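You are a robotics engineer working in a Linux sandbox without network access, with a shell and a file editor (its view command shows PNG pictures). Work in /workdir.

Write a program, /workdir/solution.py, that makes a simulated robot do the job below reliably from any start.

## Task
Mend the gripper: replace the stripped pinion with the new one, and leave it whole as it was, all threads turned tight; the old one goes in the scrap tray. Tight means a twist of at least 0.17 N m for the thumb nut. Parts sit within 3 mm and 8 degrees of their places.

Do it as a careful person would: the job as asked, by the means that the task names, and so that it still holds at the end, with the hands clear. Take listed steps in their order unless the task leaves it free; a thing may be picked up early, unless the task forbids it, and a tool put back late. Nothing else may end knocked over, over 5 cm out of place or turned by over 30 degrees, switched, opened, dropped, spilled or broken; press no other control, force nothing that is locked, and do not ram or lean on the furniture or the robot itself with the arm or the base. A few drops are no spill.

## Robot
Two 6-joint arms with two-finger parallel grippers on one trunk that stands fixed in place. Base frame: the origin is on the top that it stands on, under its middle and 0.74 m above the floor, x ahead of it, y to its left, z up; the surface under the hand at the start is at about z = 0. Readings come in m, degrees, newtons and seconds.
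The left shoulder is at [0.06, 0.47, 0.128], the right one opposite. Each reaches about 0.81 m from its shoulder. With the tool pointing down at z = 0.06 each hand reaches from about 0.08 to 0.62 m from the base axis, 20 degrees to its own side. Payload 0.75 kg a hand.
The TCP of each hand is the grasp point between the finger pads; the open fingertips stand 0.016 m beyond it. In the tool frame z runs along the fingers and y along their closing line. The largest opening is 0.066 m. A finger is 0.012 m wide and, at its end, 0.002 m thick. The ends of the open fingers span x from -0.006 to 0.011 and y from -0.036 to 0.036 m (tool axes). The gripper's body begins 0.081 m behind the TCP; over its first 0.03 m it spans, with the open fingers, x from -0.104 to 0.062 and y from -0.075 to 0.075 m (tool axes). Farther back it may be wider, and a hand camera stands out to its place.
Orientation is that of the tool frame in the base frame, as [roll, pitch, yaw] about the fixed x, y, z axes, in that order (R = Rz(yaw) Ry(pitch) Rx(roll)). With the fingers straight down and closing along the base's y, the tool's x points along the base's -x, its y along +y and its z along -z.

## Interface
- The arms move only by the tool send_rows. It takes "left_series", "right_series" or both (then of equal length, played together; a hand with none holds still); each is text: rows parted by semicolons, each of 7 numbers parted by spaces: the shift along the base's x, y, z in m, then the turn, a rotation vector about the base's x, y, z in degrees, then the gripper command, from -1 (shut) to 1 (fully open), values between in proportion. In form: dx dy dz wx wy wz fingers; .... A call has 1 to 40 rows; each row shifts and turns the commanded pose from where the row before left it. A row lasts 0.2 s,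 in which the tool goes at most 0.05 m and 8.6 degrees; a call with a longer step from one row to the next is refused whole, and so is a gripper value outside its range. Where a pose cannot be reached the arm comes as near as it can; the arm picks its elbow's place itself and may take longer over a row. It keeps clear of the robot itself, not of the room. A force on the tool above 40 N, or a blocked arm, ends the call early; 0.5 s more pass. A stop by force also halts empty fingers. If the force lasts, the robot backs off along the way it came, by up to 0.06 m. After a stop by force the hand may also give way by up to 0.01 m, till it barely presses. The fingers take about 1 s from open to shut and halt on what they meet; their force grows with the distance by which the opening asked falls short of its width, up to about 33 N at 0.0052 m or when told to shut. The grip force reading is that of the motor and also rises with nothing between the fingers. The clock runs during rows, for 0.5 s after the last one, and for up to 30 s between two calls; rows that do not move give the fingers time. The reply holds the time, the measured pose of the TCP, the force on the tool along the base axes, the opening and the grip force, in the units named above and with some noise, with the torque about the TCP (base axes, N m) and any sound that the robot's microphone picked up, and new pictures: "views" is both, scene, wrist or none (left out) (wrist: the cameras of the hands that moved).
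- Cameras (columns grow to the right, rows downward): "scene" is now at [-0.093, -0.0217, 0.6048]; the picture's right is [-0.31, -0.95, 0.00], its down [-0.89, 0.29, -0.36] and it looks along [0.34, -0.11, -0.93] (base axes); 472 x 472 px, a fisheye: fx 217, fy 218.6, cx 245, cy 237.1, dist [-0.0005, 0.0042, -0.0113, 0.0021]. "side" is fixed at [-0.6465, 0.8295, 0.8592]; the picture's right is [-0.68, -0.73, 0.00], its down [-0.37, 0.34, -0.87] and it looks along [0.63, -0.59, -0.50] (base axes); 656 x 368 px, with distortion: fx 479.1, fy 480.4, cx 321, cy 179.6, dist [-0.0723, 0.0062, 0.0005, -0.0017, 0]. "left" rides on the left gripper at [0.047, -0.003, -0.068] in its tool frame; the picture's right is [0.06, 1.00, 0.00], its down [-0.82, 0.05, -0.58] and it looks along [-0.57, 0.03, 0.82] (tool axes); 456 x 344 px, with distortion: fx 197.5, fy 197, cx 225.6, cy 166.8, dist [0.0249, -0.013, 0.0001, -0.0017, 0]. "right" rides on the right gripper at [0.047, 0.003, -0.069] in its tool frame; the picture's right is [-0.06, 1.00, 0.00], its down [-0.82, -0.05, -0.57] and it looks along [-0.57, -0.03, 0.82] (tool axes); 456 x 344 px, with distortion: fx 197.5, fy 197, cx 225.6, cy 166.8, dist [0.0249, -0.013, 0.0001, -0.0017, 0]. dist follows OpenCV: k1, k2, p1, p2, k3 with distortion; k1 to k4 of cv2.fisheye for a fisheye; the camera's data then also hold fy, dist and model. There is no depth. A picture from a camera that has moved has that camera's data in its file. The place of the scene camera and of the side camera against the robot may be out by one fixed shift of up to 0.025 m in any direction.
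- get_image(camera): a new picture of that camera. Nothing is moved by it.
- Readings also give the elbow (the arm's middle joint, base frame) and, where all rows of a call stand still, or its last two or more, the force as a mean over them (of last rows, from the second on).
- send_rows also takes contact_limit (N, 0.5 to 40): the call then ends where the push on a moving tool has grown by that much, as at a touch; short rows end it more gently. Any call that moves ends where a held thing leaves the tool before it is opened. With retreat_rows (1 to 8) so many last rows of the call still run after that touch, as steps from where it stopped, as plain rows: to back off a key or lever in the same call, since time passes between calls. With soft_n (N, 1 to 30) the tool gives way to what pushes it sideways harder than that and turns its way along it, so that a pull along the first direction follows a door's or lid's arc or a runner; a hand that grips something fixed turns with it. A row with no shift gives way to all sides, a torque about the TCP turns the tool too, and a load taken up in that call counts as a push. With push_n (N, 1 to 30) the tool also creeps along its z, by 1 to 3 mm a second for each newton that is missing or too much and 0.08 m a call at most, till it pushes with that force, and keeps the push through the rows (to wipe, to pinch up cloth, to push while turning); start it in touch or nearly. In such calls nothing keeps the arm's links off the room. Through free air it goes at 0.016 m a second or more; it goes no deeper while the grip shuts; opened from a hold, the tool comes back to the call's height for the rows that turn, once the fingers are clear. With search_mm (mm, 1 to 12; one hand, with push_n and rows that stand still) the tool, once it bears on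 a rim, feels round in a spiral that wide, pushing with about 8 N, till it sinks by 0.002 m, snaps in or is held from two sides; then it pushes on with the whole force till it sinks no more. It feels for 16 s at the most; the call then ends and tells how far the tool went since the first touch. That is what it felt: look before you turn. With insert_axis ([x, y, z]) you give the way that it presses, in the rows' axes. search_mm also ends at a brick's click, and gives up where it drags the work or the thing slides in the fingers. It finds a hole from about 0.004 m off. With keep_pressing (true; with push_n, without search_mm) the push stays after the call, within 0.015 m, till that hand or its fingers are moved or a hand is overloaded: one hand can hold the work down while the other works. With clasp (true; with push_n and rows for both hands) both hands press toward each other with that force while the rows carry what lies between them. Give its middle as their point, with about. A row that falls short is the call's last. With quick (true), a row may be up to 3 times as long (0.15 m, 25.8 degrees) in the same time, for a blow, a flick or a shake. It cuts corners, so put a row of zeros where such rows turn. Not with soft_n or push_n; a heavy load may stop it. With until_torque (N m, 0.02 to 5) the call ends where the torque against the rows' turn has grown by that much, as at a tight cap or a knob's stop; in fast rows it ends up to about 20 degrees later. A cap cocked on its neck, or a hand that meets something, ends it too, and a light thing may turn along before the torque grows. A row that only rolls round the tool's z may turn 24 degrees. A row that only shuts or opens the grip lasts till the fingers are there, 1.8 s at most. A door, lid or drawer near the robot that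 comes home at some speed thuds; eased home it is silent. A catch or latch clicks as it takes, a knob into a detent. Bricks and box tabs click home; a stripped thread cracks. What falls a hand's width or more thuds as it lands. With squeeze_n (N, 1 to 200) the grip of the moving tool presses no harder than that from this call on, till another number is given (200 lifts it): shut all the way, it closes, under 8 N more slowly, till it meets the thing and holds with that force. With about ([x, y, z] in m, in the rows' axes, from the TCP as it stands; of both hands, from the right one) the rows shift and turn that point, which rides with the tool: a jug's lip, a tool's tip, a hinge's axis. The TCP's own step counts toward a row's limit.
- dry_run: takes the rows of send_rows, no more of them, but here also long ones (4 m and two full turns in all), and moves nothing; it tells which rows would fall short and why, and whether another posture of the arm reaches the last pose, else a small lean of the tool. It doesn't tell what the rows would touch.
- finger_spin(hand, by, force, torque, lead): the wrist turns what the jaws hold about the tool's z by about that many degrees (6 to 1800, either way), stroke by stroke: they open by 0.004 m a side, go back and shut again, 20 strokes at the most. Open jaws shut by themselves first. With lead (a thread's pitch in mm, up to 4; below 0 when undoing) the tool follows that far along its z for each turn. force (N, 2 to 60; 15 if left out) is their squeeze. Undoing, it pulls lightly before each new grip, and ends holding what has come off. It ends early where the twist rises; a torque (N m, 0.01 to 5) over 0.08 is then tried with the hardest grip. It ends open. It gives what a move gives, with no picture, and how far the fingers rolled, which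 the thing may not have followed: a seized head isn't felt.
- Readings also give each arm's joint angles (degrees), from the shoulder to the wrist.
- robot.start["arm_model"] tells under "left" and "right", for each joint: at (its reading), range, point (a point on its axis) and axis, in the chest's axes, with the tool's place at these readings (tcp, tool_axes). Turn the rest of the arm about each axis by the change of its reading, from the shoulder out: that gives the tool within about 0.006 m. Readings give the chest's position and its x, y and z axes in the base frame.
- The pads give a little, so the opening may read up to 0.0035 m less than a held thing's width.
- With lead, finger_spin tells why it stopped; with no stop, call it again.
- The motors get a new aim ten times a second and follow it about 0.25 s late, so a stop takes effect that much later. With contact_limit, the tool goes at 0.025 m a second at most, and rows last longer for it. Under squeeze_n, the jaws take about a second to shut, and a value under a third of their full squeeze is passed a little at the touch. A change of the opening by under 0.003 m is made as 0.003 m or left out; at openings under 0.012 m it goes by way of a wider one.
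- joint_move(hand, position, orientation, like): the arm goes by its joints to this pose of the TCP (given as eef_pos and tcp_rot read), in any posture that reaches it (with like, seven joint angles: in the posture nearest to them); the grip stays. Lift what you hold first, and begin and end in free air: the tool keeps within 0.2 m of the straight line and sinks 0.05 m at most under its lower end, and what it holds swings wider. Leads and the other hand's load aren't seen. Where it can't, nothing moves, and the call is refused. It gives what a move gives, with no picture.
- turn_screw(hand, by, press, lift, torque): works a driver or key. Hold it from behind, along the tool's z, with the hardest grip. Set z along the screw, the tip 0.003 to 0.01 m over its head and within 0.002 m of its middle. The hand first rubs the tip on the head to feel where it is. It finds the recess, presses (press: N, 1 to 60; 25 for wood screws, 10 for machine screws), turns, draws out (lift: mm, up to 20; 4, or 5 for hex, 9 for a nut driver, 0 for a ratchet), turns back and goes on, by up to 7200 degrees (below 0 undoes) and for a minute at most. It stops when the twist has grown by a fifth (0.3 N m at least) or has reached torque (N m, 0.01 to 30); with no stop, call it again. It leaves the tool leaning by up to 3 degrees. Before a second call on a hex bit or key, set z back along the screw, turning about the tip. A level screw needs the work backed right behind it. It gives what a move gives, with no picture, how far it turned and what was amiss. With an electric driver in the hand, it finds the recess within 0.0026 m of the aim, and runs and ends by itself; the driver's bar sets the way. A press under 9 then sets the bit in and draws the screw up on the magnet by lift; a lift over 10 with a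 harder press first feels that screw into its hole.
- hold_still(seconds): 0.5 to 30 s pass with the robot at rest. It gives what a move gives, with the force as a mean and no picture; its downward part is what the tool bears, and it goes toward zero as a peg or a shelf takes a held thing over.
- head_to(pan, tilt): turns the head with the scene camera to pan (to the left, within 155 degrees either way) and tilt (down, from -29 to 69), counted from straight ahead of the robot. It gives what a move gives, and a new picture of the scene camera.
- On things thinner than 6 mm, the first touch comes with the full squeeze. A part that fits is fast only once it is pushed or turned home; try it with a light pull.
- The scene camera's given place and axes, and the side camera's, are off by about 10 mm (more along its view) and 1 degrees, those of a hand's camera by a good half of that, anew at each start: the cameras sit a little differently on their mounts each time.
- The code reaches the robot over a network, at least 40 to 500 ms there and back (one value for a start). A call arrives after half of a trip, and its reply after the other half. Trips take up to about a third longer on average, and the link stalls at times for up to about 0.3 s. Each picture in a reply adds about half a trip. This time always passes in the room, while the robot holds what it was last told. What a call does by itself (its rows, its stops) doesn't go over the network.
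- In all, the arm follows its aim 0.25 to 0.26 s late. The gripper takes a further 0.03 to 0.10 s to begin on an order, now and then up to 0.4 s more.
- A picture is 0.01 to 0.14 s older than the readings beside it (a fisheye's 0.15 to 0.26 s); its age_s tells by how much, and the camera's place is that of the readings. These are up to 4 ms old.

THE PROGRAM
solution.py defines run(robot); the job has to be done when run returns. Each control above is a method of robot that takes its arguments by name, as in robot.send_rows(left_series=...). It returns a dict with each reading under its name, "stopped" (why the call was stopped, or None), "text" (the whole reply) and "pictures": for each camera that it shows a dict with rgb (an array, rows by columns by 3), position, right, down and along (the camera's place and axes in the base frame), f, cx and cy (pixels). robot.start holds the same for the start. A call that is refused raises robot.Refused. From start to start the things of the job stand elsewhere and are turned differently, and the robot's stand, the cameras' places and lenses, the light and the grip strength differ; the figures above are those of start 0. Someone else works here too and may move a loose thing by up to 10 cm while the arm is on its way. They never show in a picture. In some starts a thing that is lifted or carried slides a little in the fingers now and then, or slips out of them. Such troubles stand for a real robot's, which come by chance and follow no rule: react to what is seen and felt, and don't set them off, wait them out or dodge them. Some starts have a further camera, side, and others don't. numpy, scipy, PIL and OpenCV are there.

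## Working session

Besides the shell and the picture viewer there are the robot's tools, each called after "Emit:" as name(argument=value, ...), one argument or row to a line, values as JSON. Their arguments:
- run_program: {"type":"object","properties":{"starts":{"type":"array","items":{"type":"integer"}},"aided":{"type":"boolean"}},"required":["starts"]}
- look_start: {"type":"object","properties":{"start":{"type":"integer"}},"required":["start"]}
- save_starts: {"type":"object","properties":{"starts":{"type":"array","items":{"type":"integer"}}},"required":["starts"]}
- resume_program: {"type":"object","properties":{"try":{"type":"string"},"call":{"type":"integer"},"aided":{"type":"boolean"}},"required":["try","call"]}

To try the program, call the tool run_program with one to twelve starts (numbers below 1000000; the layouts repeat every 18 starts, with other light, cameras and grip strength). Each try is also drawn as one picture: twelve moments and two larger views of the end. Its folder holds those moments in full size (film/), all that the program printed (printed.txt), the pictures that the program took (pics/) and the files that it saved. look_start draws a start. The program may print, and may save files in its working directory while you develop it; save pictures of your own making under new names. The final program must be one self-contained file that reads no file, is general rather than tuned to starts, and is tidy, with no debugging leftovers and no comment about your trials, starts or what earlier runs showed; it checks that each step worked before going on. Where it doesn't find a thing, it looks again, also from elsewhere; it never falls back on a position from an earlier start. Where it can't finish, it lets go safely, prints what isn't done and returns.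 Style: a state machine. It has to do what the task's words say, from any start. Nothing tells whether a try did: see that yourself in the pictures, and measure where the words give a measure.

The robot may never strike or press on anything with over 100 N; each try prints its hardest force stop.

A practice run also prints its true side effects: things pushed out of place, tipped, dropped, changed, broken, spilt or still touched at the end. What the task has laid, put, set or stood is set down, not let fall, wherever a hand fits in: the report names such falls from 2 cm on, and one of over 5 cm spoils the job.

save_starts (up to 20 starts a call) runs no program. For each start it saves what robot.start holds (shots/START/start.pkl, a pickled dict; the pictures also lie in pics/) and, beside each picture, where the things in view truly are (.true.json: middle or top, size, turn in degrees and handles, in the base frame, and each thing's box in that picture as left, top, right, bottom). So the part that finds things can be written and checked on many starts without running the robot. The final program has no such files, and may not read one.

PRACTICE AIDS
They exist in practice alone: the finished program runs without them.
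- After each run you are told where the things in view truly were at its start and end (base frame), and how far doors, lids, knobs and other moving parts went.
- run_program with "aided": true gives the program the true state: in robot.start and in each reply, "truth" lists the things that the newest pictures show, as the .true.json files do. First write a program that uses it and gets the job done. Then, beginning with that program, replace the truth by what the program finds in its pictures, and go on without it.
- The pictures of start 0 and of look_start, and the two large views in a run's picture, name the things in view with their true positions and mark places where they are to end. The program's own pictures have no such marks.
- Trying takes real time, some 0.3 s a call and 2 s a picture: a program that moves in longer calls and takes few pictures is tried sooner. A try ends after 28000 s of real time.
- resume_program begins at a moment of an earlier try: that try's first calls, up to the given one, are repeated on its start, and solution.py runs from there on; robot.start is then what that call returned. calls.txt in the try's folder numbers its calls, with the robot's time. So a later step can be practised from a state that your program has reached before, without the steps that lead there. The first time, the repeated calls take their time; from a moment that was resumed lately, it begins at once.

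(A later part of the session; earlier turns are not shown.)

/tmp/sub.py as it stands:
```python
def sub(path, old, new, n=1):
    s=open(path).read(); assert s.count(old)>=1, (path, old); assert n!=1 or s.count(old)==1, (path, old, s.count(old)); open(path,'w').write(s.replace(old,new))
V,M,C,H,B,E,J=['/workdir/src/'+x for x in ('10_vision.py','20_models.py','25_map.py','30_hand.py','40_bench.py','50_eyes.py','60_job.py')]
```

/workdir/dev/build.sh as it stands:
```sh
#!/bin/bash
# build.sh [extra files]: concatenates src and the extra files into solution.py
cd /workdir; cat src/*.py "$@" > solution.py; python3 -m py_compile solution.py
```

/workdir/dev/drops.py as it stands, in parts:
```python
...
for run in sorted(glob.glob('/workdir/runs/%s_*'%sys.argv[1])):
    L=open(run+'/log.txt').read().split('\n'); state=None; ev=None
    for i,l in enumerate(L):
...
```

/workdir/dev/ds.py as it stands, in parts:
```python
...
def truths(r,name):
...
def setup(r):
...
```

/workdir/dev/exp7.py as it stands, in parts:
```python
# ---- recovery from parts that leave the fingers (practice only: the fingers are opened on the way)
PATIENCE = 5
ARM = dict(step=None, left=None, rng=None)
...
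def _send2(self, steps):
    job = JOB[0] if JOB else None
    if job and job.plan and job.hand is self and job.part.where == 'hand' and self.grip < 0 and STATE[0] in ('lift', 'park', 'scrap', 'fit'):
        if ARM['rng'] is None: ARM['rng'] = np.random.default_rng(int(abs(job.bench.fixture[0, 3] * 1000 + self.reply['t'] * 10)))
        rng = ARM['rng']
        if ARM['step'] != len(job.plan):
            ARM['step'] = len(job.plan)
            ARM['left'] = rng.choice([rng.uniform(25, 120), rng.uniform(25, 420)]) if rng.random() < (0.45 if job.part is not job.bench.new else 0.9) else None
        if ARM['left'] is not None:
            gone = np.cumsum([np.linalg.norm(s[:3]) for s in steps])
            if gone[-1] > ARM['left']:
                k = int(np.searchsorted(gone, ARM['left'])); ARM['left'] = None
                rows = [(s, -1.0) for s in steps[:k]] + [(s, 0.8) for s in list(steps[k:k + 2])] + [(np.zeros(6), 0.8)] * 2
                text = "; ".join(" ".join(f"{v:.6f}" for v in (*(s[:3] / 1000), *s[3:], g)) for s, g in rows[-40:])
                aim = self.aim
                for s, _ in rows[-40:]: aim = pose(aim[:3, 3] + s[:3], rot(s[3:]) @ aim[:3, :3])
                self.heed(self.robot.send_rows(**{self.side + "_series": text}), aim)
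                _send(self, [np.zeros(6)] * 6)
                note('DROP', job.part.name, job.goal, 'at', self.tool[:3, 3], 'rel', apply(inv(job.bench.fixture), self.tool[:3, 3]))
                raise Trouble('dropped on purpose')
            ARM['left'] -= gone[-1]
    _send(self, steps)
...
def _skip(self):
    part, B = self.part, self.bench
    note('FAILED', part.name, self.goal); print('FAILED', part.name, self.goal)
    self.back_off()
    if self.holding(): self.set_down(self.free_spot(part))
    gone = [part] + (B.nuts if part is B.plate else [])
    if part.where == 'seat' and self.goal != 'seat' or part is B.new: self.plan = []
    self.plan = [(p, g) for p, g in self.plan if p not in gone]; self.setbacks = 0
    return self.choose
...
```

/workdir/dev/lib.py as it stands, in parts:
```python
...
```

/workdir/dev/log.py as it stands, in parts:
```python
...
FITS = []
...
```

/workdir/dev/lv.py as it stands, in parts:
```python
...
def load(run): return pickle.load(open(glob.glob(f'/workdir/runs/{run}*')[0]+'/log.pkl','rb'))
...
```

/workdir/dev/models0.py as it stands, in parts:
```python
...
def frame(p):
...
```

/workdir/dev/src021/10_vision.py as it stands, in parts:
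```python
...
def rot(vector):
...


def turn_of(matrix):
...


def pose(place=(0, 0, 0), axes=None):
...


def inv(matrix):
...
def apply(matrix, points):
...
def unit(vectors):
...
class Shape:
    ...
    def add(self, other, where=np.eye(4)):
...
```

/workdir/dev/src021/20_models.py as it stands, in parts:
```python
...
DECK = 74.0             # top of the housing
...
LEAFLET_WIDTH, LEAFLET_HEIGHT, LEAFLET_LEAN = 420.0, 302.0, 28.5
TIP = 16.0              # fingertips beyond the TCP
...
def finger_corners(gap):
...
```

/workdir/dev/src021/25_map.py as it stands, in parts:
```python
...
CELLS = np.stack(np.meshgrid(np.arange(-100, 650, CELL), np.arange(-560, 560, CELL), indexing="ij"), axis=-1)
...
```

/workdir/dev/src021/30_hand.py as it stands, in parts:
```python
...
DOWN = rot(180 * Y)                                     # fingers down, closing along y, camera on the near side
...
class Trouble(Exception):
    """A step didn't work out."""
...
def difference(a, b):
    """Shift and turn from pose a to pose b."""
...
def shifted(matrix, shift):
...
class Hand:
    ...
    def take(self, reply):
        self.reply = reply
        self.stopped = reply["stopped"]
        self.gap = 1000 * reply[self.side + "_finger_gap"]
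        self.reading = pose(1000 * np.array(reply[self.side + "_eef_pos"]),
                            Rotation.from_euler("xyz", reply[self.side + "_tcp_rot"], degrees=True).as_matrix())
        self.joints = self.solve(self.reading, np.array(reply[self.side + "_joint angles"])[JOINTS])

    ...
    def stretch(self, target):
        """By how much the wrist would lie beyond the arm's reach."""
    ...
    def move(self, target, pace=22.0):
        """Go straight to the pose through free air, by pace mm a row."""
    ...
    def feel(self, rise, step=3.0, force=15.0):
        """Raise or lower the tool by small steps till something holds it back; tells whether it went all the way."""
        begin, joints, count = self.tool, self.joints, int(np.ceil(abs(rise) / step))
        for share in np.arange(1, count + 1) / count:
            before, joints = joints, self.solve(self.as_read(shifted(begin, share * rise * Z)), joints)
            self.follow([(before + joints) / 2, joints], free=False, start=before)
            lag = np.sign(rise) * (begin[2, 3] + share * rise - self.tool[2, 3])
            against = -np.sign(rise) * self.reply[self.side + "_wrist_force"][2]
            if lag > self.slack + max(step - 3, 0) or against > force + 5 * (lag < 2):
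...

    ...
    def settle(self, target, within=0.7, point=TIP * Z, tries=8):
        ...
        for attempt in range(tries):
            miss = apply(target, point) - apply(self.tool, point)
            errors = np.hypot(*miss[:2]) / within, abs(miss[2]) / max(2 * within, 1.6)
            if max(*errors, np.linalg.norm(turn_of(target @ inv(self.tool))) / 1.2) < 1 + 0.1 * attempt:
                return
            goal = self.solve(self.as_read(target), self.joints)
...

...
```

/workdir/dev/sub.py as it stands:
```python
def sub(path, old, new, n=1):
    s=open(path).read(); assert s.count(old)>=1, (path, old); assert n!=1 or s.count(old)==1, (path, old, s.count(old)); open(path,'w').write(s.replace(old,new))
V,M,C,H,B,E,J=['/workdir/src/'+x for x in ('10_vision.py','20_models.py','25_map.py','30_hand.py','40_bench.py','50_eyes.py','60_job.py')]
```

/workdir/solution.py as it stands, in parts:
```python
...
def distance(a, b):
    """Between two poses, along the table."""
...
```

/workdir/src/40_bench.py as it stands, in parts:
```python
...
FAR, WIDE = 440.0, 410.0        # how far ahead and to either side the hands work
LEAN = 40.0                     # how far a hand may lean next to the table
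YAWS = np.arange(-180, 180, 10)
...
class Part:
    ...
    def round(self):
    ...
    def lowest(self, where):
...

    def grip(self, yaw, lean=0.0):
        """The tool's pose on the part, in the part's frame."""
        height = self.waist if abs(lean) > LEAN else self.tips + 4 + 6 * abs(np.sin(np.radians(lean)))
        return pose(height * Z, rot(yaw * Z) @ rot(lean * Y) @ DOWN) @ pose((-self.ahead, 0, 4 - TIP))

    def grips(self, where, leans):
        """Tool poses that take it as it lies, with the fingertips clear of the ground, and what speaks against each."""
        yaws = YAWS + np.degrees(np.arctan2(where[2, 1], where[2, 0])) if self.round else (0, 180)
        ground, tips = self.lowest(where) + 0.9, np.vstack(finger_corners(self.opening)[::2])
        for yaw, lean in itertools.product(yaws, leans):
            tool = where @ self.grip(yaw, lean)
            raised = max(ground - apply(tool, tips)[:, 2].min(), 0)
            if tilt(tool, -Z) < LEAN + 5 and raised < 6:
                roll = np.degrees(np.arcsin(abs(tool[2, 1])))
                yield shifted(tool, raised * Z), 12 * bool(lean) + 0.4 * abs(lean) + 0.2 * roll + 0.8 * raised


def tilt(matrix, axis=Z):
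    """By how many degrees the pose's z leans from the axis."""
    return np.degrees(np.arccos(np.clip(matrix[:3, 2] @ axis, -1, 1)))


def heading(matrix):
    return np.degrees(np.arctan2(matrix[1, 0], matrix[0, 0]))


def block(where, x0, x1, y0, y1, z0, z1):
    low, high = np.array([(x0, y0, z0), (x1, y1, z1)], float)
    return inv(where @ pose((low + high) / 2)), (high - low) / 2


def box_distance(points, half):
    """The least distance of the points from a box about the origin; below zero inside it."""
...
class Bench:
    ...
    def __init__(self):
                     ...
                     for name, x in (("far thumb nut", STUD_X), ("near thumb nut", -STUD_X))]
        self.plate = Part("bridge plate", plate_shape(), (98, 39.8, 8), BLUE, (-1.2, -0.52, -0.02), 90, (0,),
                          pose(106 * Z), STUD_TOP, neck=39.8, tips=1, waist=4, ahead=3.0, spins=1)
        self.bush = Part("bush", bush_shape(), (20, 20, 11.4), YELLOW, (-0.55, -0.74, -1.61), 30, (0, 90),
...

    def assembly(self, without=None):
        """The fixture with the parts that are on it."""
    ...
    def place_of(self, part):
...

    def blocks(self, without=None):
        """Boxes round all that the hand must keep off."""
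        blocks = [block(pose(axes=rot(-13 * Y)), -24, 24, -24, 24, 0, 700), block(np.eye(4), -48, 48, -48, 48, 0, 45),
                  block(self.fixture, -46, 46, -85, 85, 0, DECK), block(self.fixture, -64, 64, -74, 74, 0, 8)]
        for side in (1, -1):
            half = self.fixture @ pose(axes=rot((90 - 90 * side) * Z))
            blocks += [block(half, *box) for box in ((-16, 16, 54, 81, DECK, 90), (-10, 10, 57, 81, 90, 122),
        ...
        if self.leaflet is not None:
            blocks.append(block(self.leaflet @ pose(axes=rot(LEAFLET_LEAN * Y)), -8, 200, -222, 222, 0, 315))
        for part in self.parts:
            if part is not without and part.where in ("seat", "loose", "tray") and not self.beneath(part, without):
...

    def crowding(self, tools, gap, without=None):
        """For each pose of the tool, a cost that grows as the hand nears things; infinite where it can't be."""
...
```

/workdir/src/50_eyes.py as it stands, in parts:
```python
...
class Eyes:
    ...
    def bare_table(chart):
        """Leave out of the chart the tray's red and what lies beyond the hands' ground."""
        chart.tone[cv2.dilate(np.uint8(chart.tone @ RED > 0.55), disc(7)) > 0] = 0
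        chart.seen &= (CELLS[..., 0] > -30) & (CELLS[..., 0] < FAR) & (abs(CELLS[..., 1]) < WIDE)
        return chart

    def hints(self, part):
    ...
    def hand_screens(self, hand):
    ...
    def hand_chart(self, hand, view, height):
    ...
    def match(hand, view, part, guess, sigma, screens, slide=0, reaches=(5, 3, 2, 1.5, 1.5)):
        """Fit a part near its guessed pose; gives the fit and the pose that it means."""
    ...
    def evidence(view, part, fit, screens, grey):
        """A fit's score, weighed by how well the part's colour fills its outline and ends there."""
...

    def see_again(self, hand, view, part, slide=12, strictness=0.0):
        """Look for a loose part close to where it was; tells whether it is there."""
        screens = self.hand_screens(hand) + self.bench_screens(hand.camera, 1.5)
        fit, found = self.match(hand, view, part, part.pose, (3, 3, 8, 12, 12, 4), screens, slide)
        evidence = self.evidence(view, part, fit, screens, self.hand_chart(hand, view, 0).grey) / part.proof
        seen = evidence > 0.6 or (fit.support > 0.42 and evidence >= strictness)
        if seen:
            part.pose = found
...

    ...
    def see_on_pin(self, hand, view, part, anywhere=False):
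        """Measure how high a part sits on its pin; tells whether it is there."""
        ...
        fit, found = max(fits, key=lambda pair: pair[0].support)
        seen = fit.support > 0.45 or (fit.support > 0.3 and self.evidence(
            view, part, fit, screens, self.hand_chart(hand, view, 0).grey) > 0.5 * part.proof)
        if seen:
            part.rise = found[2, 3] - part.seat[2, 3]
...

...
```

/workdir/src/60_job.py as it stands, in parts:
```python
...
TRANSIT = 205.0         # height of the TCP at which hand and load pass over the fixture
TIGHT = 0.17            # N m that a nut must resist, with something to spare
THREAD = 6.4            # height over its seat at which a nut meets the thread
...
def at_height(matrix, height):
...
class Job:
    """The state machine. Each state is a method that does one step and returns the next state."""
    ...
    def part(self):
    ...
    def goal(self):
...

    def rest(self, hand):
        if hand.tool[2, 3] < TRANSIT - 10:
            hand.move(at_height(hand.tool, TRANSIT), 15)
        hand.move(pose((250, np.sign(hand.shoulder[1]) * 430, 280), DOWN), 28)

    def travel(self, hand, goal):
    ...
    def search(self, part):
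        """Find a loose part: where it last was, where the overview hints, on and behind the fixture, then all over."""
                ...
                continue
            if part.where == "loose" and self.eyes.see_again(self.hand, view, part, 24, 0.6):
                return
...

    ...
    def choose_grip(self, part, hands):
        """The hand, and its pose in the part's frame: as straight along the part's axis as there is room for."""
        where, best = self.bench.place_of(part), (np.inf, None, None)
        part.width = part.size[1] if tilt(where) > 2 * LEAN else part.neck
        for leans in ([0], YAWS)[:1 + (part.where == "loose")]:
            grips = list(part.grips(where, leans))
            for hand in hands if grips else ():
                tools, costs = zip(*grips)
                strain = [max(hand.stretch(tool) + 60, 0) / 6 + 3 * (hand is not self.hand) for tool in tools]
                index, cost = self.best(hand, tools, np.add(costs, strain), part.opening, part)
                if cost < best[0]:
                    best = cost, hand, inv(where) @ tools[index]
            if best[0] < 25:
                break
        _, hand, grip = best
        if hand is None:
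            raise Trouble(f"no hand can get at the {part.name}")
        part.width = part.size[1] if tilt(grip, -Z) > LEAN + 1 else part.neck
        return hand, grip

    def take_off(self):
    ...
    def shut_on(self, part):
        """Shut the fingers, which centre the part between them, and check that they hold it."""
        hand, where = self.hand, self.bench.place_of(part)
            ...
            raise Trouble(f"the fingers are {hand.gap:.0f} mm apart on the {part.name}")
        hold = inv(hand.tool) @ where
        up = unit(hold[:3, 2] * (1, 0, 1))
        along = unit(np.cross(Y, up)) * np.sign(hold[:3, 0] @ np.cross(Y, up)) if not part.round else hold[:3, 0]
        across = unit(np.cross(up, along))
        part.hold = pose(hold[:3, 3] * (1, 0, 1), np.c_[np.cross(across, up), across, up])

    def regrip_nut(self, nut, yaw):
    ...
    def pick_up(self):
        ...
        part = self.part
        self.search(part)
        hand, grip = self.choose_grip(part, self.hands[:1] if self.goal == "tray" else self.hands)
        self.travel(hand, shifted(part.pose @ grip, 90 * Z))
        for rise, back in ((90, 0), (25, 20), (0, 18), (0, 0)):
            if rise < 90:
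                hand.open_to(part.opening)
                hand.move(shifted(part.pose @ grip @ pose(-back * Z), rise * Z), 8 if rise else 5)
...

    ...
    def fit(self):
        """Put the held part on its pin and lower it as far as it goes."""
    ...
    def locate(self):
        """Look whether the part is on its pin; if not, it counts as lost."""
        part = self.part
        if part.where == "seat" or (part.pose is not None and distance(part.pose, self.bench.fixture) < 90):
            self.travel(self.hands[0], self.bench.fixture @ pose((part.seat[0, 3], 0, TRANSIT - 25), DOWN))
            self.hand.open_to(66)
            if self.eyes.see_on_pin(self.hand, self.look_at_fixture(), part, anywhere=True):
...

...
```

```bash
cd /workdir; ls dev shots | head -80 | tr '\n' ' '; cat > dev/mc.py <<'EOF'
"""which landed parts can be gripped"""
exec(open('/workdir/dev/lib.py').read())
class R:
    Refused=ValueError
    def __init__(s,n): s.start=pickle.load(open(f'/workdir/shots/{n}/start.pkl','rb'))
    def get_image(s,camera): return s.start
def job_of(run,k):
    job=Job(R(0)); s=pickle.load(open(f'/workdir/runs/{run}/snaps.pkl','rb'))[k]; B=job.bench
    for p,d in zip(B.parts,s['parts']): vars(p).update(d)
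    B.fixture,B.leaflet,B.tray=s['fixture'],s['leaflet'],s['tray']; job.hand=job.hands[0]
    job.plan=[(B.parts[i],g) for i,g in s['plan']]
    return job,s
if __name__=='__main__':
    for run,pat in (('025_start300',33),('025_start303',17),('025_start307',10),('025_start308',19),('025_start304',19)):
        S=pickle.load(open(f'/workdir/runs/{run}/snaps.pkl','rb'))
        k=next(i for i in range(pat,len(S)) if S[i]['state']=='recover' and S[i-1]['state']=='pick_up'); job,s=job_of(run,k); part=job.part
        print(run,k,part.name,part.where,apply(inv(job.bench.fixture),part.middle),tilt(part.pose),(inv(job.bench.fixture)@part.pose)[:3,2])
EOF
OPENBLAS_NUM_THREADS=1 python3 dev/mc.py
```

```text
dev: b1.py base0.py build.sh bundle.py c1.py c2.py c3.py c4.py cands0.pkl cands1.pkl drops.py ds.py exp1.py exp2.py exp3.py exp4.py exp5.py exp6.py exp7.py fits.py kin0.py lay.py lg.sh lib.py log.py lv.py models0.py mont.py mounts.pkl ov.py p1.py p2.py p3.py seg.sh sol017.py src017 src020 src021 sub.py sup.py t1.py t10.py t11.py t2.py t3.py t3.sh t4.py t5.py t6.py t7.py t8.py t9.py track.py tw.py v1.py v2.py vis.py  shots: 0 1 10 11 12 13 14 15 16 17 18 19 2 20 21 22 23 24 25 26 025_start300 34 stripped pinion loose [ 77.3  -24.31  12.17] 119.80165261792828 [ 0.   -0.87 -0.5 ]
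025_start303 17 bridge plate loose [20.9  27.63 93.32] 40.11389354598538 [0.1  0.64 0.76]
025_start307 10 far thumb nut loose [90.83 70.52 10.66] 89.44817657763485 [ 0.29 -0.96  0.01]
025_start308 19 bridge plate loose [ -8.08 -31.67  82.35] 5.820826423948806 [-0.02  0.1   0.99]
025_start304 21 near thumb nut loose [-178.79   50.37   18.34] 98.99909900316062 [ 0.01 -0.99 -0.16]
```

```bash
cd /workdir; cat > dev/t12.py <<'EOF'
"""locate pictures: see_on_pin(anywhere) with support and evidence, against the truth"""
exec(open('/workdir/dev/ds.py').read())
_fs=fit_shape; FITS=[]
def fit_shape(*a,**k):
    f=_fs(*a,**k); FITS.append(f); return f
for run in sorted(glob.glob('/workdir/runs/%s_*'%sys.argv[1])):
    L=load(os.path.basename(run)); seen=set()
    for r in L:
        if r['side']=='scene' or r['tag']!='locate': continue
        f=[x for x in r['fits'] if x[0]=='see_on_pin']
        if not f: continue
        B,E,h,v=setup(r); part=[p for p in B.parts if p.name==f[0][1]][0]
        T=truths(r,part.name); key=(part.name,str(T))
        if (part.name,key) in seen: continue
        seen.add((part.name,key))
        fx=[1000*np.array(t['centre']) for t in L[3]['truth'] if t['name']=='bridge plate'][0]
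        on=[(round(c[2]-part.size[2]/2-part.seat[2,3]),t) for c,t in T if np.linalg.norm(c[:2]-fx[:2]-part.seat[:2,3])<5]
        FITS.clear(); ok=E.see_on_pin(h,v,part,True); b=max(FITS,key=lambda f:f.support)
        screens = E.hand_screens(h) + [(E.bench.assembly(part), inv(h.camera) @ E.bench.fixture, -0.3)]
        ev=E.evidence(v,part,b,screens,E.hand_chart(h,v,0).grey)/part.proof
        print(run[-3:],r['n'],part.name,'truth',on,'->',ok,'sup %.2f ev %.2f rise %.1f'%(b.support,ev,part.rise))
EOF
OPENBLAS_NUM_THREADS=1 python3 dev/t12.py 025
```

```text
300 56 bush truth [(0, 0)] -> True sup 0.65 ev 0.60 rise -0.8
300 68 stripped pinion truth [] -> False sup 0.18 ev 0.00 rise 0.0
301 48 bridge plate truth [(0, 0)] -> True sup 0.86 ev 2.94 rise 0.4
302 24 far thumb nut truth [] -> False sup 0.05 ev 0.00 rise 5.4
302 61 bridge plate truth [(0, 0)] -> True sup 0.79 ev 2.20 rise 0.6
302 235 near thumb nut truth [] -> False sup 0.04 ev 0.00 rise 5.2
303 49 bridge plate truth [] -> False sup 0.08 ev 0.00 rise 0.0
303 68 bush truth [(18, 23)] -> True sup 0.33 ev 0.57 rise 20.5
303 79 stripped pinion truth [] -> False sup 0.24 ev 0.00 rise 0.0
304 43 near thumb nut truth [] -> False sup 0.05 ev 0.00 rise 4.7
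304 193 bridge plate truth [(0, 0)] -> True sup 0.88 ev 2.62 rise 0.4
304 197 bridge plate truth [(0, 0)] -> True sup 0.83 ev 2.34 rise 0.2
304 215 stripped pinion truth [(0, 0)] -> False sup 0.31 ev 0.13 rise 0.0
304 425 new pinion truth [(37, 14)] -> False sup 0.22 ev 0.00 rise 41.6
305 60 bridge plate truth [(12, 15)] -> False sup 0.23 ev 0.02 rise 0.0
305 75 bush truth [(0, 0)] -> True sup 0.66 ev 0.91 rise 0.3
306 44 near thumb nut truth [(6, 0)] -> True sup 0.83 ev 1.53 rise 5.5
306 61 bridge plate truth [(0, 0)] -> True sup 0.91 ev 3.12 rise 0.2
306 72 bush truth [(0, 0)] -> True sup 0.67 ev 1.45 rise -0.5
306 84 stripped pinion truth [] -> False sup 0.18 ev 0.00 rise 0.0
306 91 stripped pinion truth [] -> False sup 0.18 ev 0.00 rise 0.0
306 98 stripped pinion truth [] -> False sup 0.19 ev 0.00 rise 0.0
306 113 stripped pinion truth [] -> False sup 0.18 ev 0.00 rise 0.0
308 52 bridge plate truth [] -> False sup 0.17 ev 0.00 rise 0.0
308 77 stripped pinion truth [(0, 0)] -> True sup 0.41 ev 1.62 rise 0.1
309 45 near thumb nut truth [] -> False sup 0.06 ev 0.00 rise 5.6
309 72 bridge plate truth [] -> False sup 0.30 ev 0.00 rise 0.0
309 235 bush truth [(0, 0)] -> True sup 0.85 ev 0.47 rise -0.0
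310 45 near thumb nut truth [] -> False sup 0.03 ev 0.00 rise 5.9
310 97 new pinion truth [] -> False sup 0.18 ev 0.00 rise 0.0
311 49 bridge plate truth [(0, 0)] -> True sup 0.88 ev 2.87 rise 0.2
311 67 stripped pinion truth [(0, 0)] -> False sup 0.33 ev 0.32 rise 0.0
```

```bash
cd /workdir; mkdir -p dev/src025 && cp src/*.py dev/src025/; cat > /tmp/e.py <<'EOF'
exec(open('/workdir/dev/sub.py').read())
# --- seeing
sub(E,'''        seen = fit.support > 0.45 or (fit.support > 0.3 and self.evidence(
            view, part, fit, screens, self.hand_chart(hand, view, 0).grey) > 0.5 * part.proof)
''','''        seen = fit.support > 0.45 or self.evidence(
            view, part, fit, screens, self.hand_chart(hand, view, 0).grey) > 0.1 * part.proof
''')
sub(E,'''    def see_again(self, hand, view, part, slide=12, strictness=0.0):
        """Look for a loose part close to where it was; tells whether it is there."""
''','''    def see_again(self, hand, view, part, slide=12, just_seen=True):
        """Look for a loose part close to where it was; tells whether it is there."""
''')
sub(E,'''        seen = evidence > 0.6 or (fit.support > 0.42 and evidence >= strictness)
''','''        seen = evidence > 0.6 or (just_seen and fit.support > 0.33)
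''')
sub(J,'self.eyes.see_again(self.hand, view, part, 24, 0.6)','self.eyes.see_again(self.hand, view, part, 24, just_seen=False)')
sub(E,'''        """Leave out of the chart the tray's red and what lies beyond the hands' ground."""
''','''        """Leave out of the chart the tray's red, the trunk's foot and what lies beyond the hands' ground."""
''')
sub(E,'''(abs(CELLS[..., 1]) < WIDE)
        return chart''','''(abs(CELLS[..., 1]) < WIDE)
        chart.seen &= (abs(CELLS) > FOOT).any(axis=2)
        return chart''')
sub(B,'''LEAN = 40.0 ''','''FOOT = 48.0                     # half the width of the trunk's foot
LEAN = 40.0 ''')
sub(B,'''        blocks = [block(pose(axes=rot(-13 * Y)), -24, 24, -24, 24, 0, 700), block(np.eye(4), -48, 48, -48, 48, 0, 45),
                  block(self.fixture, -46, 46, -85, 85, 0, DECK), block(self.fixture, -64, 64, -74, 74, 0, 8)]
''','''        blocks = [block(pose(axes=rot(-13 * Y)), -24, 24, -24, 24, 0, 700),
                  block(np.eye(4), -FOOT, FOOT, -FOOT, FOOT, 0, 45),
                  block(self.fixture, -46, 46, -85, 85, 0, DECK), block(self.fixture, -64, 64, -74, 74, 0, 8)]
''')
# --- round the leaflet
sub(B,'''            blocks.append(block(self.leaflet @ pose(axes=rot(LEAFLET_LEAN * Y)), -8, 200, -222, 222, 0, 315))
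''','''            blocks.append(self.leaflet_block())
''')
sub(B,'''    def blocks(self, without=None):
''','''    def leaflet_block(self):
        return block(self.leaflet @ pose(axes=rot(LEAFLET_LEAN * Y)), -8, 200, -222, 222, 0, 315)

    def passes_leaflet(self, a, b):
        """Whether the straight way between two poses leads close by the leaflet, and closer than its ends are."""
        if self.leaflet is None:
            return False
        inward, half = self.leaflet_block()
        way = apply(inward, np.linspace(a[:3, 3], b[:3, 3], 30))
        return box_distance(way, half) < min(box_distance(way[[0, -1]], half) - 5, 80)

    def blocks(self, without=None):
''')
sub(J,'''TIGHT = 0.17 ''','''HIGH = 325.0            # and over the leaflet
TIGHT = 0.17 ''')
sub(J,'''    def rest(self, hand):
        if hand.tool[2, 3] < TRANSIT - 10:
            hand.move(at_height(hand.tool, TRANSIT), 15)
        hand.move(pose((250, np.sign(hand.shoulder[1]) * 430, 280), DOWN), 28)
''','''    def cross(self, hand, goal):
        """Up, and across to over the goal."""
        if hand.tool[2, 3] < TRANSIT - 10:
            hand.move(at_height(hand.tool, TRANSIT), 15)
        over = at_height(goal, max(TRANSIT, goal[2, 3]))
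        if self.bench.passes_leaflet(hand.tool, over):
            hand.move(at_height(hand.tool, HIGH), 20)
            hand.move(at_height(over, HIGH), 24)
        hand.move(over, 24)

    def rest(self, hand):
        self.cross(hand, pose((250, np.sign(hand.shoulder[1]) * 430, 280), DOWN))
''')
sub(J,'''            if hand.tool[2, 3] < TRANSIT - 10:
                hand.move(at_height(hand.tool, TRANSIT), 15)
            hand.move(at_height(goal, max(TRANSIT, goal[2, 3])), 24)
''','''            self.cross(hand, goal)
''')
# --- no pushing while settling
sub(H,'''            miss = apply(target, point) - apply(self.tool, point)
            errors =''','''            miss = apply(target, point) - apply(self.tool, point)
            if self.force[2] > 15 and miss[2] < 0:      # it bears on something, and will go no lower
                target, miss[2] = shifted(target, (0.5 - miss[2]) * Z), 0.5
            errors =''')
sub(H,'''        self.gap = 1000 * reply[self.side + "_finger_gap"]
''','''        self.gap = 1000 * reply[self.side + "_finger_gap"]
        self.force = reply[self.side + "_wrist_force"]
''')
sub(H,'''self.reply[self.side + "_wrist_force"][2]''','''self.force[2]''')
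# --- grips
sub(B,'''    def grip(self, yaw, lean=0.0):
        """The tool's pose on the part, in the part's frame."""
        height = self.waist if abs(lean) > LEAN else self.tips + 4 + 6 * abs(np.sin(np.radians(lean)))
        return pose(height * Z, rot(yaw * Z) @ rot(lean * Y) @ DOWN) @ pose((-self.ahead, 0, 4 - TIP))

    def grips(self, where, leans):
        """Tool poses that take it as it lies, with the fingertips clear of the ground, and what speaks against each."""
        yaws = YAWS + np.degrees(np.arctan2(where[2, 1], where[2, 0])) if self.round else (0, 180)
        ground, tips = self.lowest(where) + 0.9, np.vstack(finger_corners(self.opening)[::2])
        for yaw, lean in itertools.product(yaws, leans):
            tool = where @ self.grip(yaw, lean)
            raised = max(ground - apply(tool, tips)[:, 2].min(), 0)
            if tilt(tool, -Z) < LEAN + 5 and raised < 6:
                roll = np.degrees(np.arcsin(abs(tool[2, 1])))
                yield shifted(tool, raised * Z), 12 * bool(lean) + 0.4 * abs(lean) + 0.2 * roll + 0.8 * raised
''','''    def grip(self, yaw, lean=0.0):
        """The tool's pose on the part's sides, in the part's frame."""
        height = self.waist if abs(lean) > LEAN else self.tips + 4 + 6 * abs(np.sin(np.radians(lean)))
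        return pose(height * Z, rot(yaw * Z) @ rot(lean * Y) @ DOWN) @ pose((-self.ahead, 0, 4 - TIP))

    def face_grip(self, yaw, side):
        """The tool's pose on the part's top and bottom, in the part's frame."""
        return pose(self.size[2] / 2 * Z, rot(yaw * Z) @ rot(90 * side * X)) @ pose((-self.ahead, 0, 4 - TIP))

    def grips(self, where):
        """Sets of grips, the handiest first: the width that is taken, and the grips with what speaks against each."""
        yaws = YAWS + np.degrees(np.arctan2(where[2, 1], where[2, 0])) if self.round else (0, 180)
        yield self.neck, [(self.grip(yaw), 0) for yaw in yaws]
        if self.where == "loose":
            offsets = (0,) if self.round else (0, -38, 38)
            for width, leans in ((self.neck, YAWS[abs(YAWS) <= LEAN]), (self.size[1], YAWS[abs(YAWS) > LEAN])):
                yield width, [(shifted(self.grip(yaw, lean), offset * X), 12 + 0.4 * abs(lean) + abs(offset))
                              for yaw, lean, offset in itertools.product(yaws, leans, offsets)]
            yield self.size[2], [(self.face_grip(yaw, side), 90) for yaw in YAWS for side in (1, -1)]

    def tools(self, where, grips):
        """Those of the grips that come from above, with the fingertips clear of the ground: tool poses and costs."""
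        ground, tips = self.lowest(where) + 0.9, np.vstack(finger_corners(self.opening)[::2])
        for grip, cost in grips:
            tool = where @ grip
            raised = max(ground - apply(tool, tips)[:, 2].min(), 0)
            if tilt(tool, -Z) < LEAN + 5 and raised < 6:
                roll = np.degrees(np.arcsin(abs(tool[2, 1])))
                yield shifted(tool, raised * Z), cost + 0.2 * roll + 0.8 * raised
''')
sub(B,'90, (0,),\n','90, (0, 90),\n')
sub(J,'''        where, best = self.bench.place_of(part), (np.inf, None, None)
        part.width = part.size[1] if tilt(where) > 2 * LEAN else part.neck
        for leans in ([0], YAWS)[:1 + (part.where == "loose")]:
            grips = list(part.grips(where, leans))
            for hand in hands if grips else ():
                tools, costs = zip(*grips)
                strain = [max(hand.stretch(tool) + 60, 0) / 6 + 3 * (hand is not self.hand) for tool in tools]
                index, cost = self.best(hand, tools, np.add(costs, strain), part.opening, part)
                if cost < best[0]:
                    best = cost, hand, inv(where) @ tools[index]
            if best[0] < 25:
                break
        _, hand, grip = best
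        if hand is None:
            raise Trouble(f"no hand can get at the {part.name}")
        part.width = part.size[1] if tilt(grip, -Z) > LEAN + 1 else part.neck
        return hand, grip
''','''        where, least, chosen = self.bench.place_of(part), np.inf, None
        for part.width, grips in part.grips(where):
            usable = list(part.tools(where, grips))
            for hand in hands if usable else ():
                tools, costs = zip(*usable)
                strain = [max(hand.stretch(tool) + 60, 0) / 6 + 3 * (hand is not self.hand) for tool in tools]
                index, cost = self.best(hand, tools, np.add(costs, strain), part.opening, part)
                if cost < least:
                    least, chosen = cost, (hand, inv(where) @ tools[index], part.width)
            if least < 25:
                break
        if chosen is None:
            raise Trouble(f"no hand can get at the {part.name}")
        hand, grip, part.width = chosen
        return hand, grip
''')
sub(J,'''        """Shut the fingers, which centre the part between them, and check that they hold it."""''',
'''        """Shut the fingers, which centre and square the part between them, and check that they hold it."""''')
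sub(J,'''        hold = inv(hand.tool) @ where
        up = unit(hold[:3, 2] * (1, 0, 1))
        along = unit(np.cross(Y, up)) * np.sign(hold[:3, 0] @ np.cross(Y, up)) if not part.round else hold[:3, 0]
        across = unit(np.cross(up, along))
        part.hold = pose(hold[:3, 3] * (1, 0, 1), np.c_[np.cross(across, up), across, up])
''','''        middle = pose(part.size[2] / 2 * Z)
        hold = inv(hand.tool) @ where @ middle
        closing = hold[1, :3]
        faces = unit(closing * (Z if abs(closing[2]) > 0.7 else (part.round, 1, 0)))
        squared = rot(np.degrees(np.cross(hold[:3, :3] @ faces, Y))) @ hold[:3, :3]
        part.hold = pose(hold[:3, 3] * (1, 0, 1), squared) @ inv(middle)
''')
sub(J,'''        self.search(part)
        hand, grip = self.choose_grip(part, self.hands[:1] if''','''        self.search(part)
        in_seat = inv(self.bench.fixture @ part.seat) @ part.pose
        if np.hypot(*in_seat[:2, 3]) < 4 and tilt(in_seat) < 8 and part.pose[2, 3] < part.pin_top - 4:
            part.where, part.rise = "seat", max(in_seat[2, 3], 0)
            return self.take_off
        hand, grip = self.choose_grip(part, self.hands[:1] if''')
sub(J,'''        """Look whether the part is on its pin; if not, it counts as lost."""
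        part = self.part
''','''        """Look whether the part is on its pin; if not, it counts as lost."""
        part = self.part
        if part.where == "loose":
            part.where = "lost"
''')
EOF
python3 /tmp/e.py; awk 'length>120 {print FILENAME": "FNR": "length}' src/*.py; cat >> dev/mc.py <<'EOF'
        import time; t0=time.time()
        try:
            hand,grip=job.choose_grip(part,job.hands[:1] if job.goal=='tray' else job.hands); tool=part.pose@grip
            print('   ',hand.side,'width',part.width,'tool',apply(inv(job.bench.fixture),tool[:3,3]),turn_of(tool[:3,:3]@DOWN.T),'tilt %.0f'%tilt(tool,-Z),'crowd',job.bench.crowding([tool],part.opening,part),'%.1fs'%(time.time()-t0))
        except Trouble as e: print('   ',e,'%.1fs'%(time.time()-t0))
EOF
OPENBLAS_NUM_THREADS=1 python3 dev/mc.py
```

```text
025_start300 34 stripped pinion loose [ 77.3  -24.31  12.17] 119.80165261792828 [ 0.   -0.87 -0.5 ]
    no hand can get at the stripped pinion 0.6s
025_start303 17 bridge plate loose [20.9  27.63 93.32] 40.11389354598538 [0.1  0.64 0.76]
    left width 39.8 tool [ 56.9   35.8  104.15] [ -10.28  -59.97 -166.59] tilt 40 crowd [6.94] 0.2s
025_start307 10 far thumb nut loose [90.83 70.52 10.66] 89.44817657763485 [ 0.29 -0.96  0.01]
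    left width 20 tool [93.43 71.43 22.36] [-2.01  9.78 16.82] tilt 10 crowd [3.84] 0.9s
025_start308 19 bridge plate loose [ -8.08 -31.67  82.35] 5.820826423948806 [-0.02  0.1   0.99]
    right width 39.8 tool [-47.57 -32.75  97.54] [ -4.81 -20.93   6.01] tilt 21 crowd [48.95] 0.4s
025_start304 21 near thumb nut loose [-178.79   50.37   18.34] 98.99909900316062 [ 0.01 -0.99 -0.16]
    no hand can get at the near thumb nut 0.5s
```

```bash
cd /workdir; python3 - <<'EOF'
exec(open('/workdir/dev/sub.py').read())
sub(J,'''        for part.width, grips in part.grips(where):
''','''        for width, grips in part.grips(where):
            part.width = width
''')
sub(J,'(hand, inv(where) @ tools[index], part.width)','(hand, inv(where) @ tools[index], width)')
import re,glob,numpy as np
for run in sorted(glob.glob('runs/02[015]_*')):
    st=None; F=[]; prev=None
    for l in open(run+'/log.txt'):
        if l.startswith('STATE'): st=l.split()[2]
        m=re.match(r'    t ([\d.]+) (\w) p \[(.*?)\].*gap ([\d.]+) gf ([\d.]+) F \[(.*?)\]',l)
        if m:
            z=float(m.group(3).split()[2]); f=float(m.group(6).split(',')[2]); gf=float(m.group(5))
            if st in('pick_up','take_off','screw','unscrew','tighten') and gf<3 and z<150: F.append((f,st,z))
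    F.sort(reverse=True); print(run[5:],len(F),np.percentile([f[0] for f in F],[50,90,99]).round(1),F[:3])
EOF
```

```text
020_start198 275 [-1.7  1.5  3.5] [(4.6, 'pick_up', 17.6), (4.4, 'unscrew', 139.0), (3.8, 'pick_up', 113.3)]
020_start199 272 [-0.7  2.7  4.4] [(7.5, 'pick_up', 13.5), (4.9, 'unscrew', 136.7), (4.6, 'screw', 142.6)]
020_start200 323 [-1.4  2.6  5. ] [(13.6, 'pick_up', 18.5), (5.9, 'pick_up', 18.6), (5.5, 'screw', 137.9)]
020_start201 269 [-1.6  2.3  5. ] [(5.4, 'take_off', 129.4), (5.3, 'take_off', 141.8), (5.1, 'tighten', 136.8)]
020_start202 333 [-0.2  2.6  4.9] [(5.3, 'screw', 141.0), (5.2, 'unscrew', 138.7), (5.2, 'unscrew', 136.9)]
020_start203 185 [-0.1  3.9  5.6] [(5.9, 'unscrew', 141.3), (5.6, 'unscrew', 139.6), (5.6, 'take_off', 118.4)]
020_start204 236 [-1.2  3.2  5.2] [(6.4, 'unscrew', 142.9), (5.4, 'pick_up', 144.2), (5.2, 'unscrew', 142.8)]
020_start205 286 [-0.3  3.7  5.2] [(5.6, 'unscrew', 137.5), (5.5, 'unscrew', 138.2), (5.3, 'take_off', 125.2)]
020_start206 326 [-1.   3.   5.8] [(13.9, 'pick_up', 27.9), (9.0, 'pick_up', 28.1), (8.5, 'pick_up', 27.7)]
020_start207 276 [0.  3.8 5.6] [(6.0, 'unscrew', 138.6), (5.8, 'unscrew', 137.2), (5.7, 'screw', 137.5)]
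020_start208 267 [-0.5  1.8  3.5] [(4.9, 'unscrew', 136.9), (4.1, 'screw', 136.9), (3.6, 'screw', 139.7)]
020_start209 333 [-0.2  3.7  5.2] [(6.4, 'screw', 141.8), (5.7, 'screw', 142.3), (5.7, 'screw', 136.4)]
021_start201 264 [-1.8  2.2  4.4] [(7.5, 'pick_up', 17.2), (5.6, 'screw', 140.8), (5.0, 'pick_up', 67.0)]
021_start202 261 [-0.1  3.4  4.9] [(5.6, 'unscrew', 141.3), (5.2, 'take_off', 135.7), (5.1, 'screw', 144.2)]
021_start203 271 [-0.2  3.5  4.8] [(5.6, 'screw', 135.7), (5.6, 'pick_up', 16.1), (5.1, 'take_off', 136.3)]
021_start204 317 [-1.1  3.2  5.1] [(5.5, 'screw', 137.4), (5.3, 'unscrew', 141.8), (5.2, 'unscrew', 135.1)]
021_start210 264 [0.  3.8 5.6] [(5.8, 'screw', 143.4), (5.7, 'screw', 139.2), (5.6, 'take_off', 130.8)]
021_start211 269 [-1.5  2.   3.8] [(5.0, 'screw', 136.4), (3.9, 'screw', 137.3), (3.9, 'pick_up', 104.1)]
021_start212 263 [-0.3  2.5  4. ] [(4.7, 'screw', 137.1), (4.5, 'screw', 137.3), (4.4, 'pick_up', 22.7)]
021_start213 267 [-0.9  1.8  3.7] [(4.6, 'unscrew', 136.5), (4.2, 'take_off', 140.8), (3.8, 'screw', 137.1)]
021_start214 273 [-2.1  1.9  4.3] [(6.5, 'pick_up', 15.7), (5.1, 'unscrew', 142.7), (4.4, 'screw', 141.9)]
021_start215 300 [-0.8  2.   4.9] [(5.6, 'screw', 134.3), (5.2, 'screw', 140.1), (4.9, 'unscrew', 133.7)]
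021_start217 253 [-0.3  3.3  4.6] [(5.2, 'unscrew', 140.9), (5.0, 'unscrew', 140.2), (4.7, 'unscrew', 138.6)]
021_start218 296 [-1.2  2.5  5.3] [(21.0, 'pick_up', 18.9), (5.4, 'unscrew', 138.1), (5.3, 'take_off', 137.2)]
025_start300 183 [0.  3.2 4.6] [(7.3, 'pick_up', 16.2), (5.2, 'unscrew', 136.1), (4.5, 'unscrew', 137.1)]
025_start301 237 [-0.3  2.1  4.9] [(5.3, 'unscrew', 135.9), (4.9, 'unscrew', 140.4), (4.9, 'unscrew', 138.9)]
025_start302 260 [ 0.2  3.3 21.1] [(26.5, 'pick_up', 18.7), (24.1, 'pick_up', 18.7), (22.7, 'pick_up', 18.5)]
025_start303 195 [-0.9  2.1  4.2] [(5.0, 'unscrew', 138.0), (4.5, 'pick_up', 146.6), (4.2, 'unscrew', 142.3)]
025_start304 273 [-1.2  2.3  4.5] [(4.7, 'unscrew', 139.8), (4.6, 'unscrew', 138.7), (4.6, 'take_off', 140.3)]
025_start305 260 [-1.   2.   5.6] [(6.3, 'take_off', 147.9), (6.0, 'unscrew', 139.4), (5.8, 'unscrew', 143.4)]
025_start306 241 [-0.7  2.8 13. ] [(16.7, 'pick_up', 103.8), (14.4, 'pick_up', 103.6), (13.3, 'pick_up', 103.7)]
025_start307 180 [-1.   2.7  5.1] [(5.6, 'unscrew', 141.5), (5.3, 'unscrew', 142.9), (5.1, 'unscrew', 138.6)]
025_start308 206 [-0.4  4.2 16. ] [(16.6, 'take_off', 105.4), (16.3, 'take_off', 105.4), (16.0, 'take_off', 105.4)]
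025_start309 207 [-0.5  3.6 10.6] [(15.0, 'take_off', 138.1), (15.0, 'take_off', 138.0), (10.6, 'take_off', 137.5)]
025_start310 197 [-1.1  2.9  4.6] [(5.4, 'unscrew', 144.3), (4.7, 'unscrew', 144.0), (4.6, 'unscrew', 137.7)]
025_start311 178 [-0.8  3.4  5. ] [(6.9, 'unscrew', 141.7), (5.8, 'unscrew', 138.6), (4.8, 'unscrew', 138.5)]
```

```bash
cd /workdir; python3 - <<'EOF'
exec(open('/workdir/dev/sub.py').read())
sub(H,'self.force[2] > 15 and miss[2] < 0:      # it','self.force[2] > 12 and miss[2] < 0:      # it')
X='/workdir/dev/exp7.py'
sub(X,'PATIENCE = 5','PATIENCE = 7')
sub(X,"ARM['left'] = rng.choice([rng.uniform(25, 120), rng.uniform(25, 420)]) if","ARM['rows'] = rng.random() < 0.5\n            ARM['left'] = (rng.uniform(10, 170) if ARM['rows'] else rng.uniform(25, 420)) if")
sub(X,"gone = np.cumsum([np.linalg.norm(s[:3]) for s in steps])","gone = np.cumsum([1.0 if ARM['rows'] else np.linalg.norm(s[:3]) for s in steps])")
sub(X,"    if part.where == 'seat' and self.goal != 'seat' or part is B.new: self.plan = []","    if part.where == 'seat' and self.goal != 'seat' or part is B.new or distance(part.pose, B.fixture) < 60: self.plan = []")
open(X,'a').write('''_search = Job.search
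def _search2(self, part):
    try: _search(self, part)
    except Trouble as e:
        if "isn't found" in str(e): self.setbacks += 3
        raise
Job.search = _search2
''')
EOF
dev/build.sh dev/log.py dev/exp7.py; OPENBLAS_NUM_THREADS=1 python3 dev/t12.py 025 | grep "pinion\|nut"; python3 -m pyflakes solution.py 2>&1 | head
```

```text
300 68 stripped pinion truth [] -> False sup 0.18 ev 0.00 rise 0.0
302 24 far thumb nut truth [] -> False sup 0.05 ev 0.00 rise 5.4
302 235 near thumb nut truth [] -> False sup 0.04 ev 0.00 rise 5.2
303 79 stripped pinion truth [] -> False sup 0.24 ev 0.00 rise 0.0
304 43 near thumb nut truth [] -> False sup 0.05 ev 0.00 rise 4.7
304 215 stripped pinion truth [(0, 0)] -> True sup 0.31 ev 0.13 rise 0.8
304 425 new pinion truth [(37, 14)] -> False sup 0.22 ev 0.00 rise 41.6
306 44 near thumb nut truth [(6, 0)] -> True sup 0.83 ev 1.53 rise 5.5
306 84 stripped pinion truth [] -> False sup 0.18 ev 0.00 rise 0.0
306 91 stripped pinion truth [] -> False sup 0.18 ev 0.00 rise 0.0
306 98 stripped pinion truth [] -> False sup 0.19 ev 0.00 rise 0.0
306 113 stripped pinion truth [] -> False sup 0.18 ev 0.00 rise 0.0
308 77 stripped pinion truth [(0, 0)] -> True sup 0.41 ev 1.62 rise 0.1
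309 45 near thumb nut truth [] -> False sup 0.06 ev 0.00 rise 5.6
310 45 near thumb nut truth [] -> False sup 0.03 ev 0.00 rise 5.9
310 97 new pinion truth [] -> False sup 0.18 ev 0.00 rise 0.0
311 67 stripped pinion truth [(0, 0)] -> True sup 0.33 ev 0.32 rise -0.4
python3.13: No module named pyflakes
```

```bash
cd /workdir; cat > /tmp/s.py <<'EOF'
exec(open('/workdir/dev/mc.py').read().split("if __name__")[0])
job,s=job_of('025_start302',51); B=job.bench
print(B.leaflet[:3,3],[B.passes_leaflet(pose(a),pose(b)) for a,b in (((430,-330,205),(250,-30,205)),((307,-418,205),(140,-70,205)),((288,-250,205),(140,-70,205)),((400,-320,205),(400,320,205)),((250,-30,205),(250,-430,280)))])
class Hd: pass
for part in (B.plate,B.new,B.nuts[0]):
    part.where='loose'; part.pose=pose((250,-200,0),rot(40*Z))
    for g,w in ((part.grip(0),part.neck),(part.grip(180,30),part.neck),(part.face_grip(20,1),part.size[2])):
        h=Hd(); h.shut=lambda:None; h.gap=w; part.width=w; h.tool=part.pose@g@pose((0.5,2,0),rot((3,2,4))); job.hand=h; job.shut_on(part)
        print(part.name,difference(inv(g),part.hold), abs(part.hold[:3,:3]@part.hold[:3,:3].T-np.eye(3)).max()<1e-9)
EOF
OPENBLAS_NUM_THREADS=1 python3 /tmp/s.py
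```

```text
[250.16  27.75   0.  ] [np.True_, np.False_, np.False_, np.True_, np.True_]
bridge plate [-1.22  0.    0.17 -0.   -2.   -0.01] True
bridge plate [-1.27  0.    0.02 -0.   -2.   -0.01] True
bridge plate [-1.05  0.    0.17 -0.   -2.   -0.01] True
new pinion [-1.51  0.    0.12  0.06 -1.89 -3.95] True
new pinion [-1.52  0.   -0.18  0.97 -1.92 -1.62] True
new pinion [-1.04  0.    0.13 -0.   -2.   -0.01] True
far thumb nut [-1.37  0.    0.08  0.06 -1.89 -3.95] True
far thumb nut [-1.41  0.   -0.15  0.97 -1.92 -1.62] True
far thumb nut [-1.04  0.    0.09 -0.   -2.   -0.01] True
```

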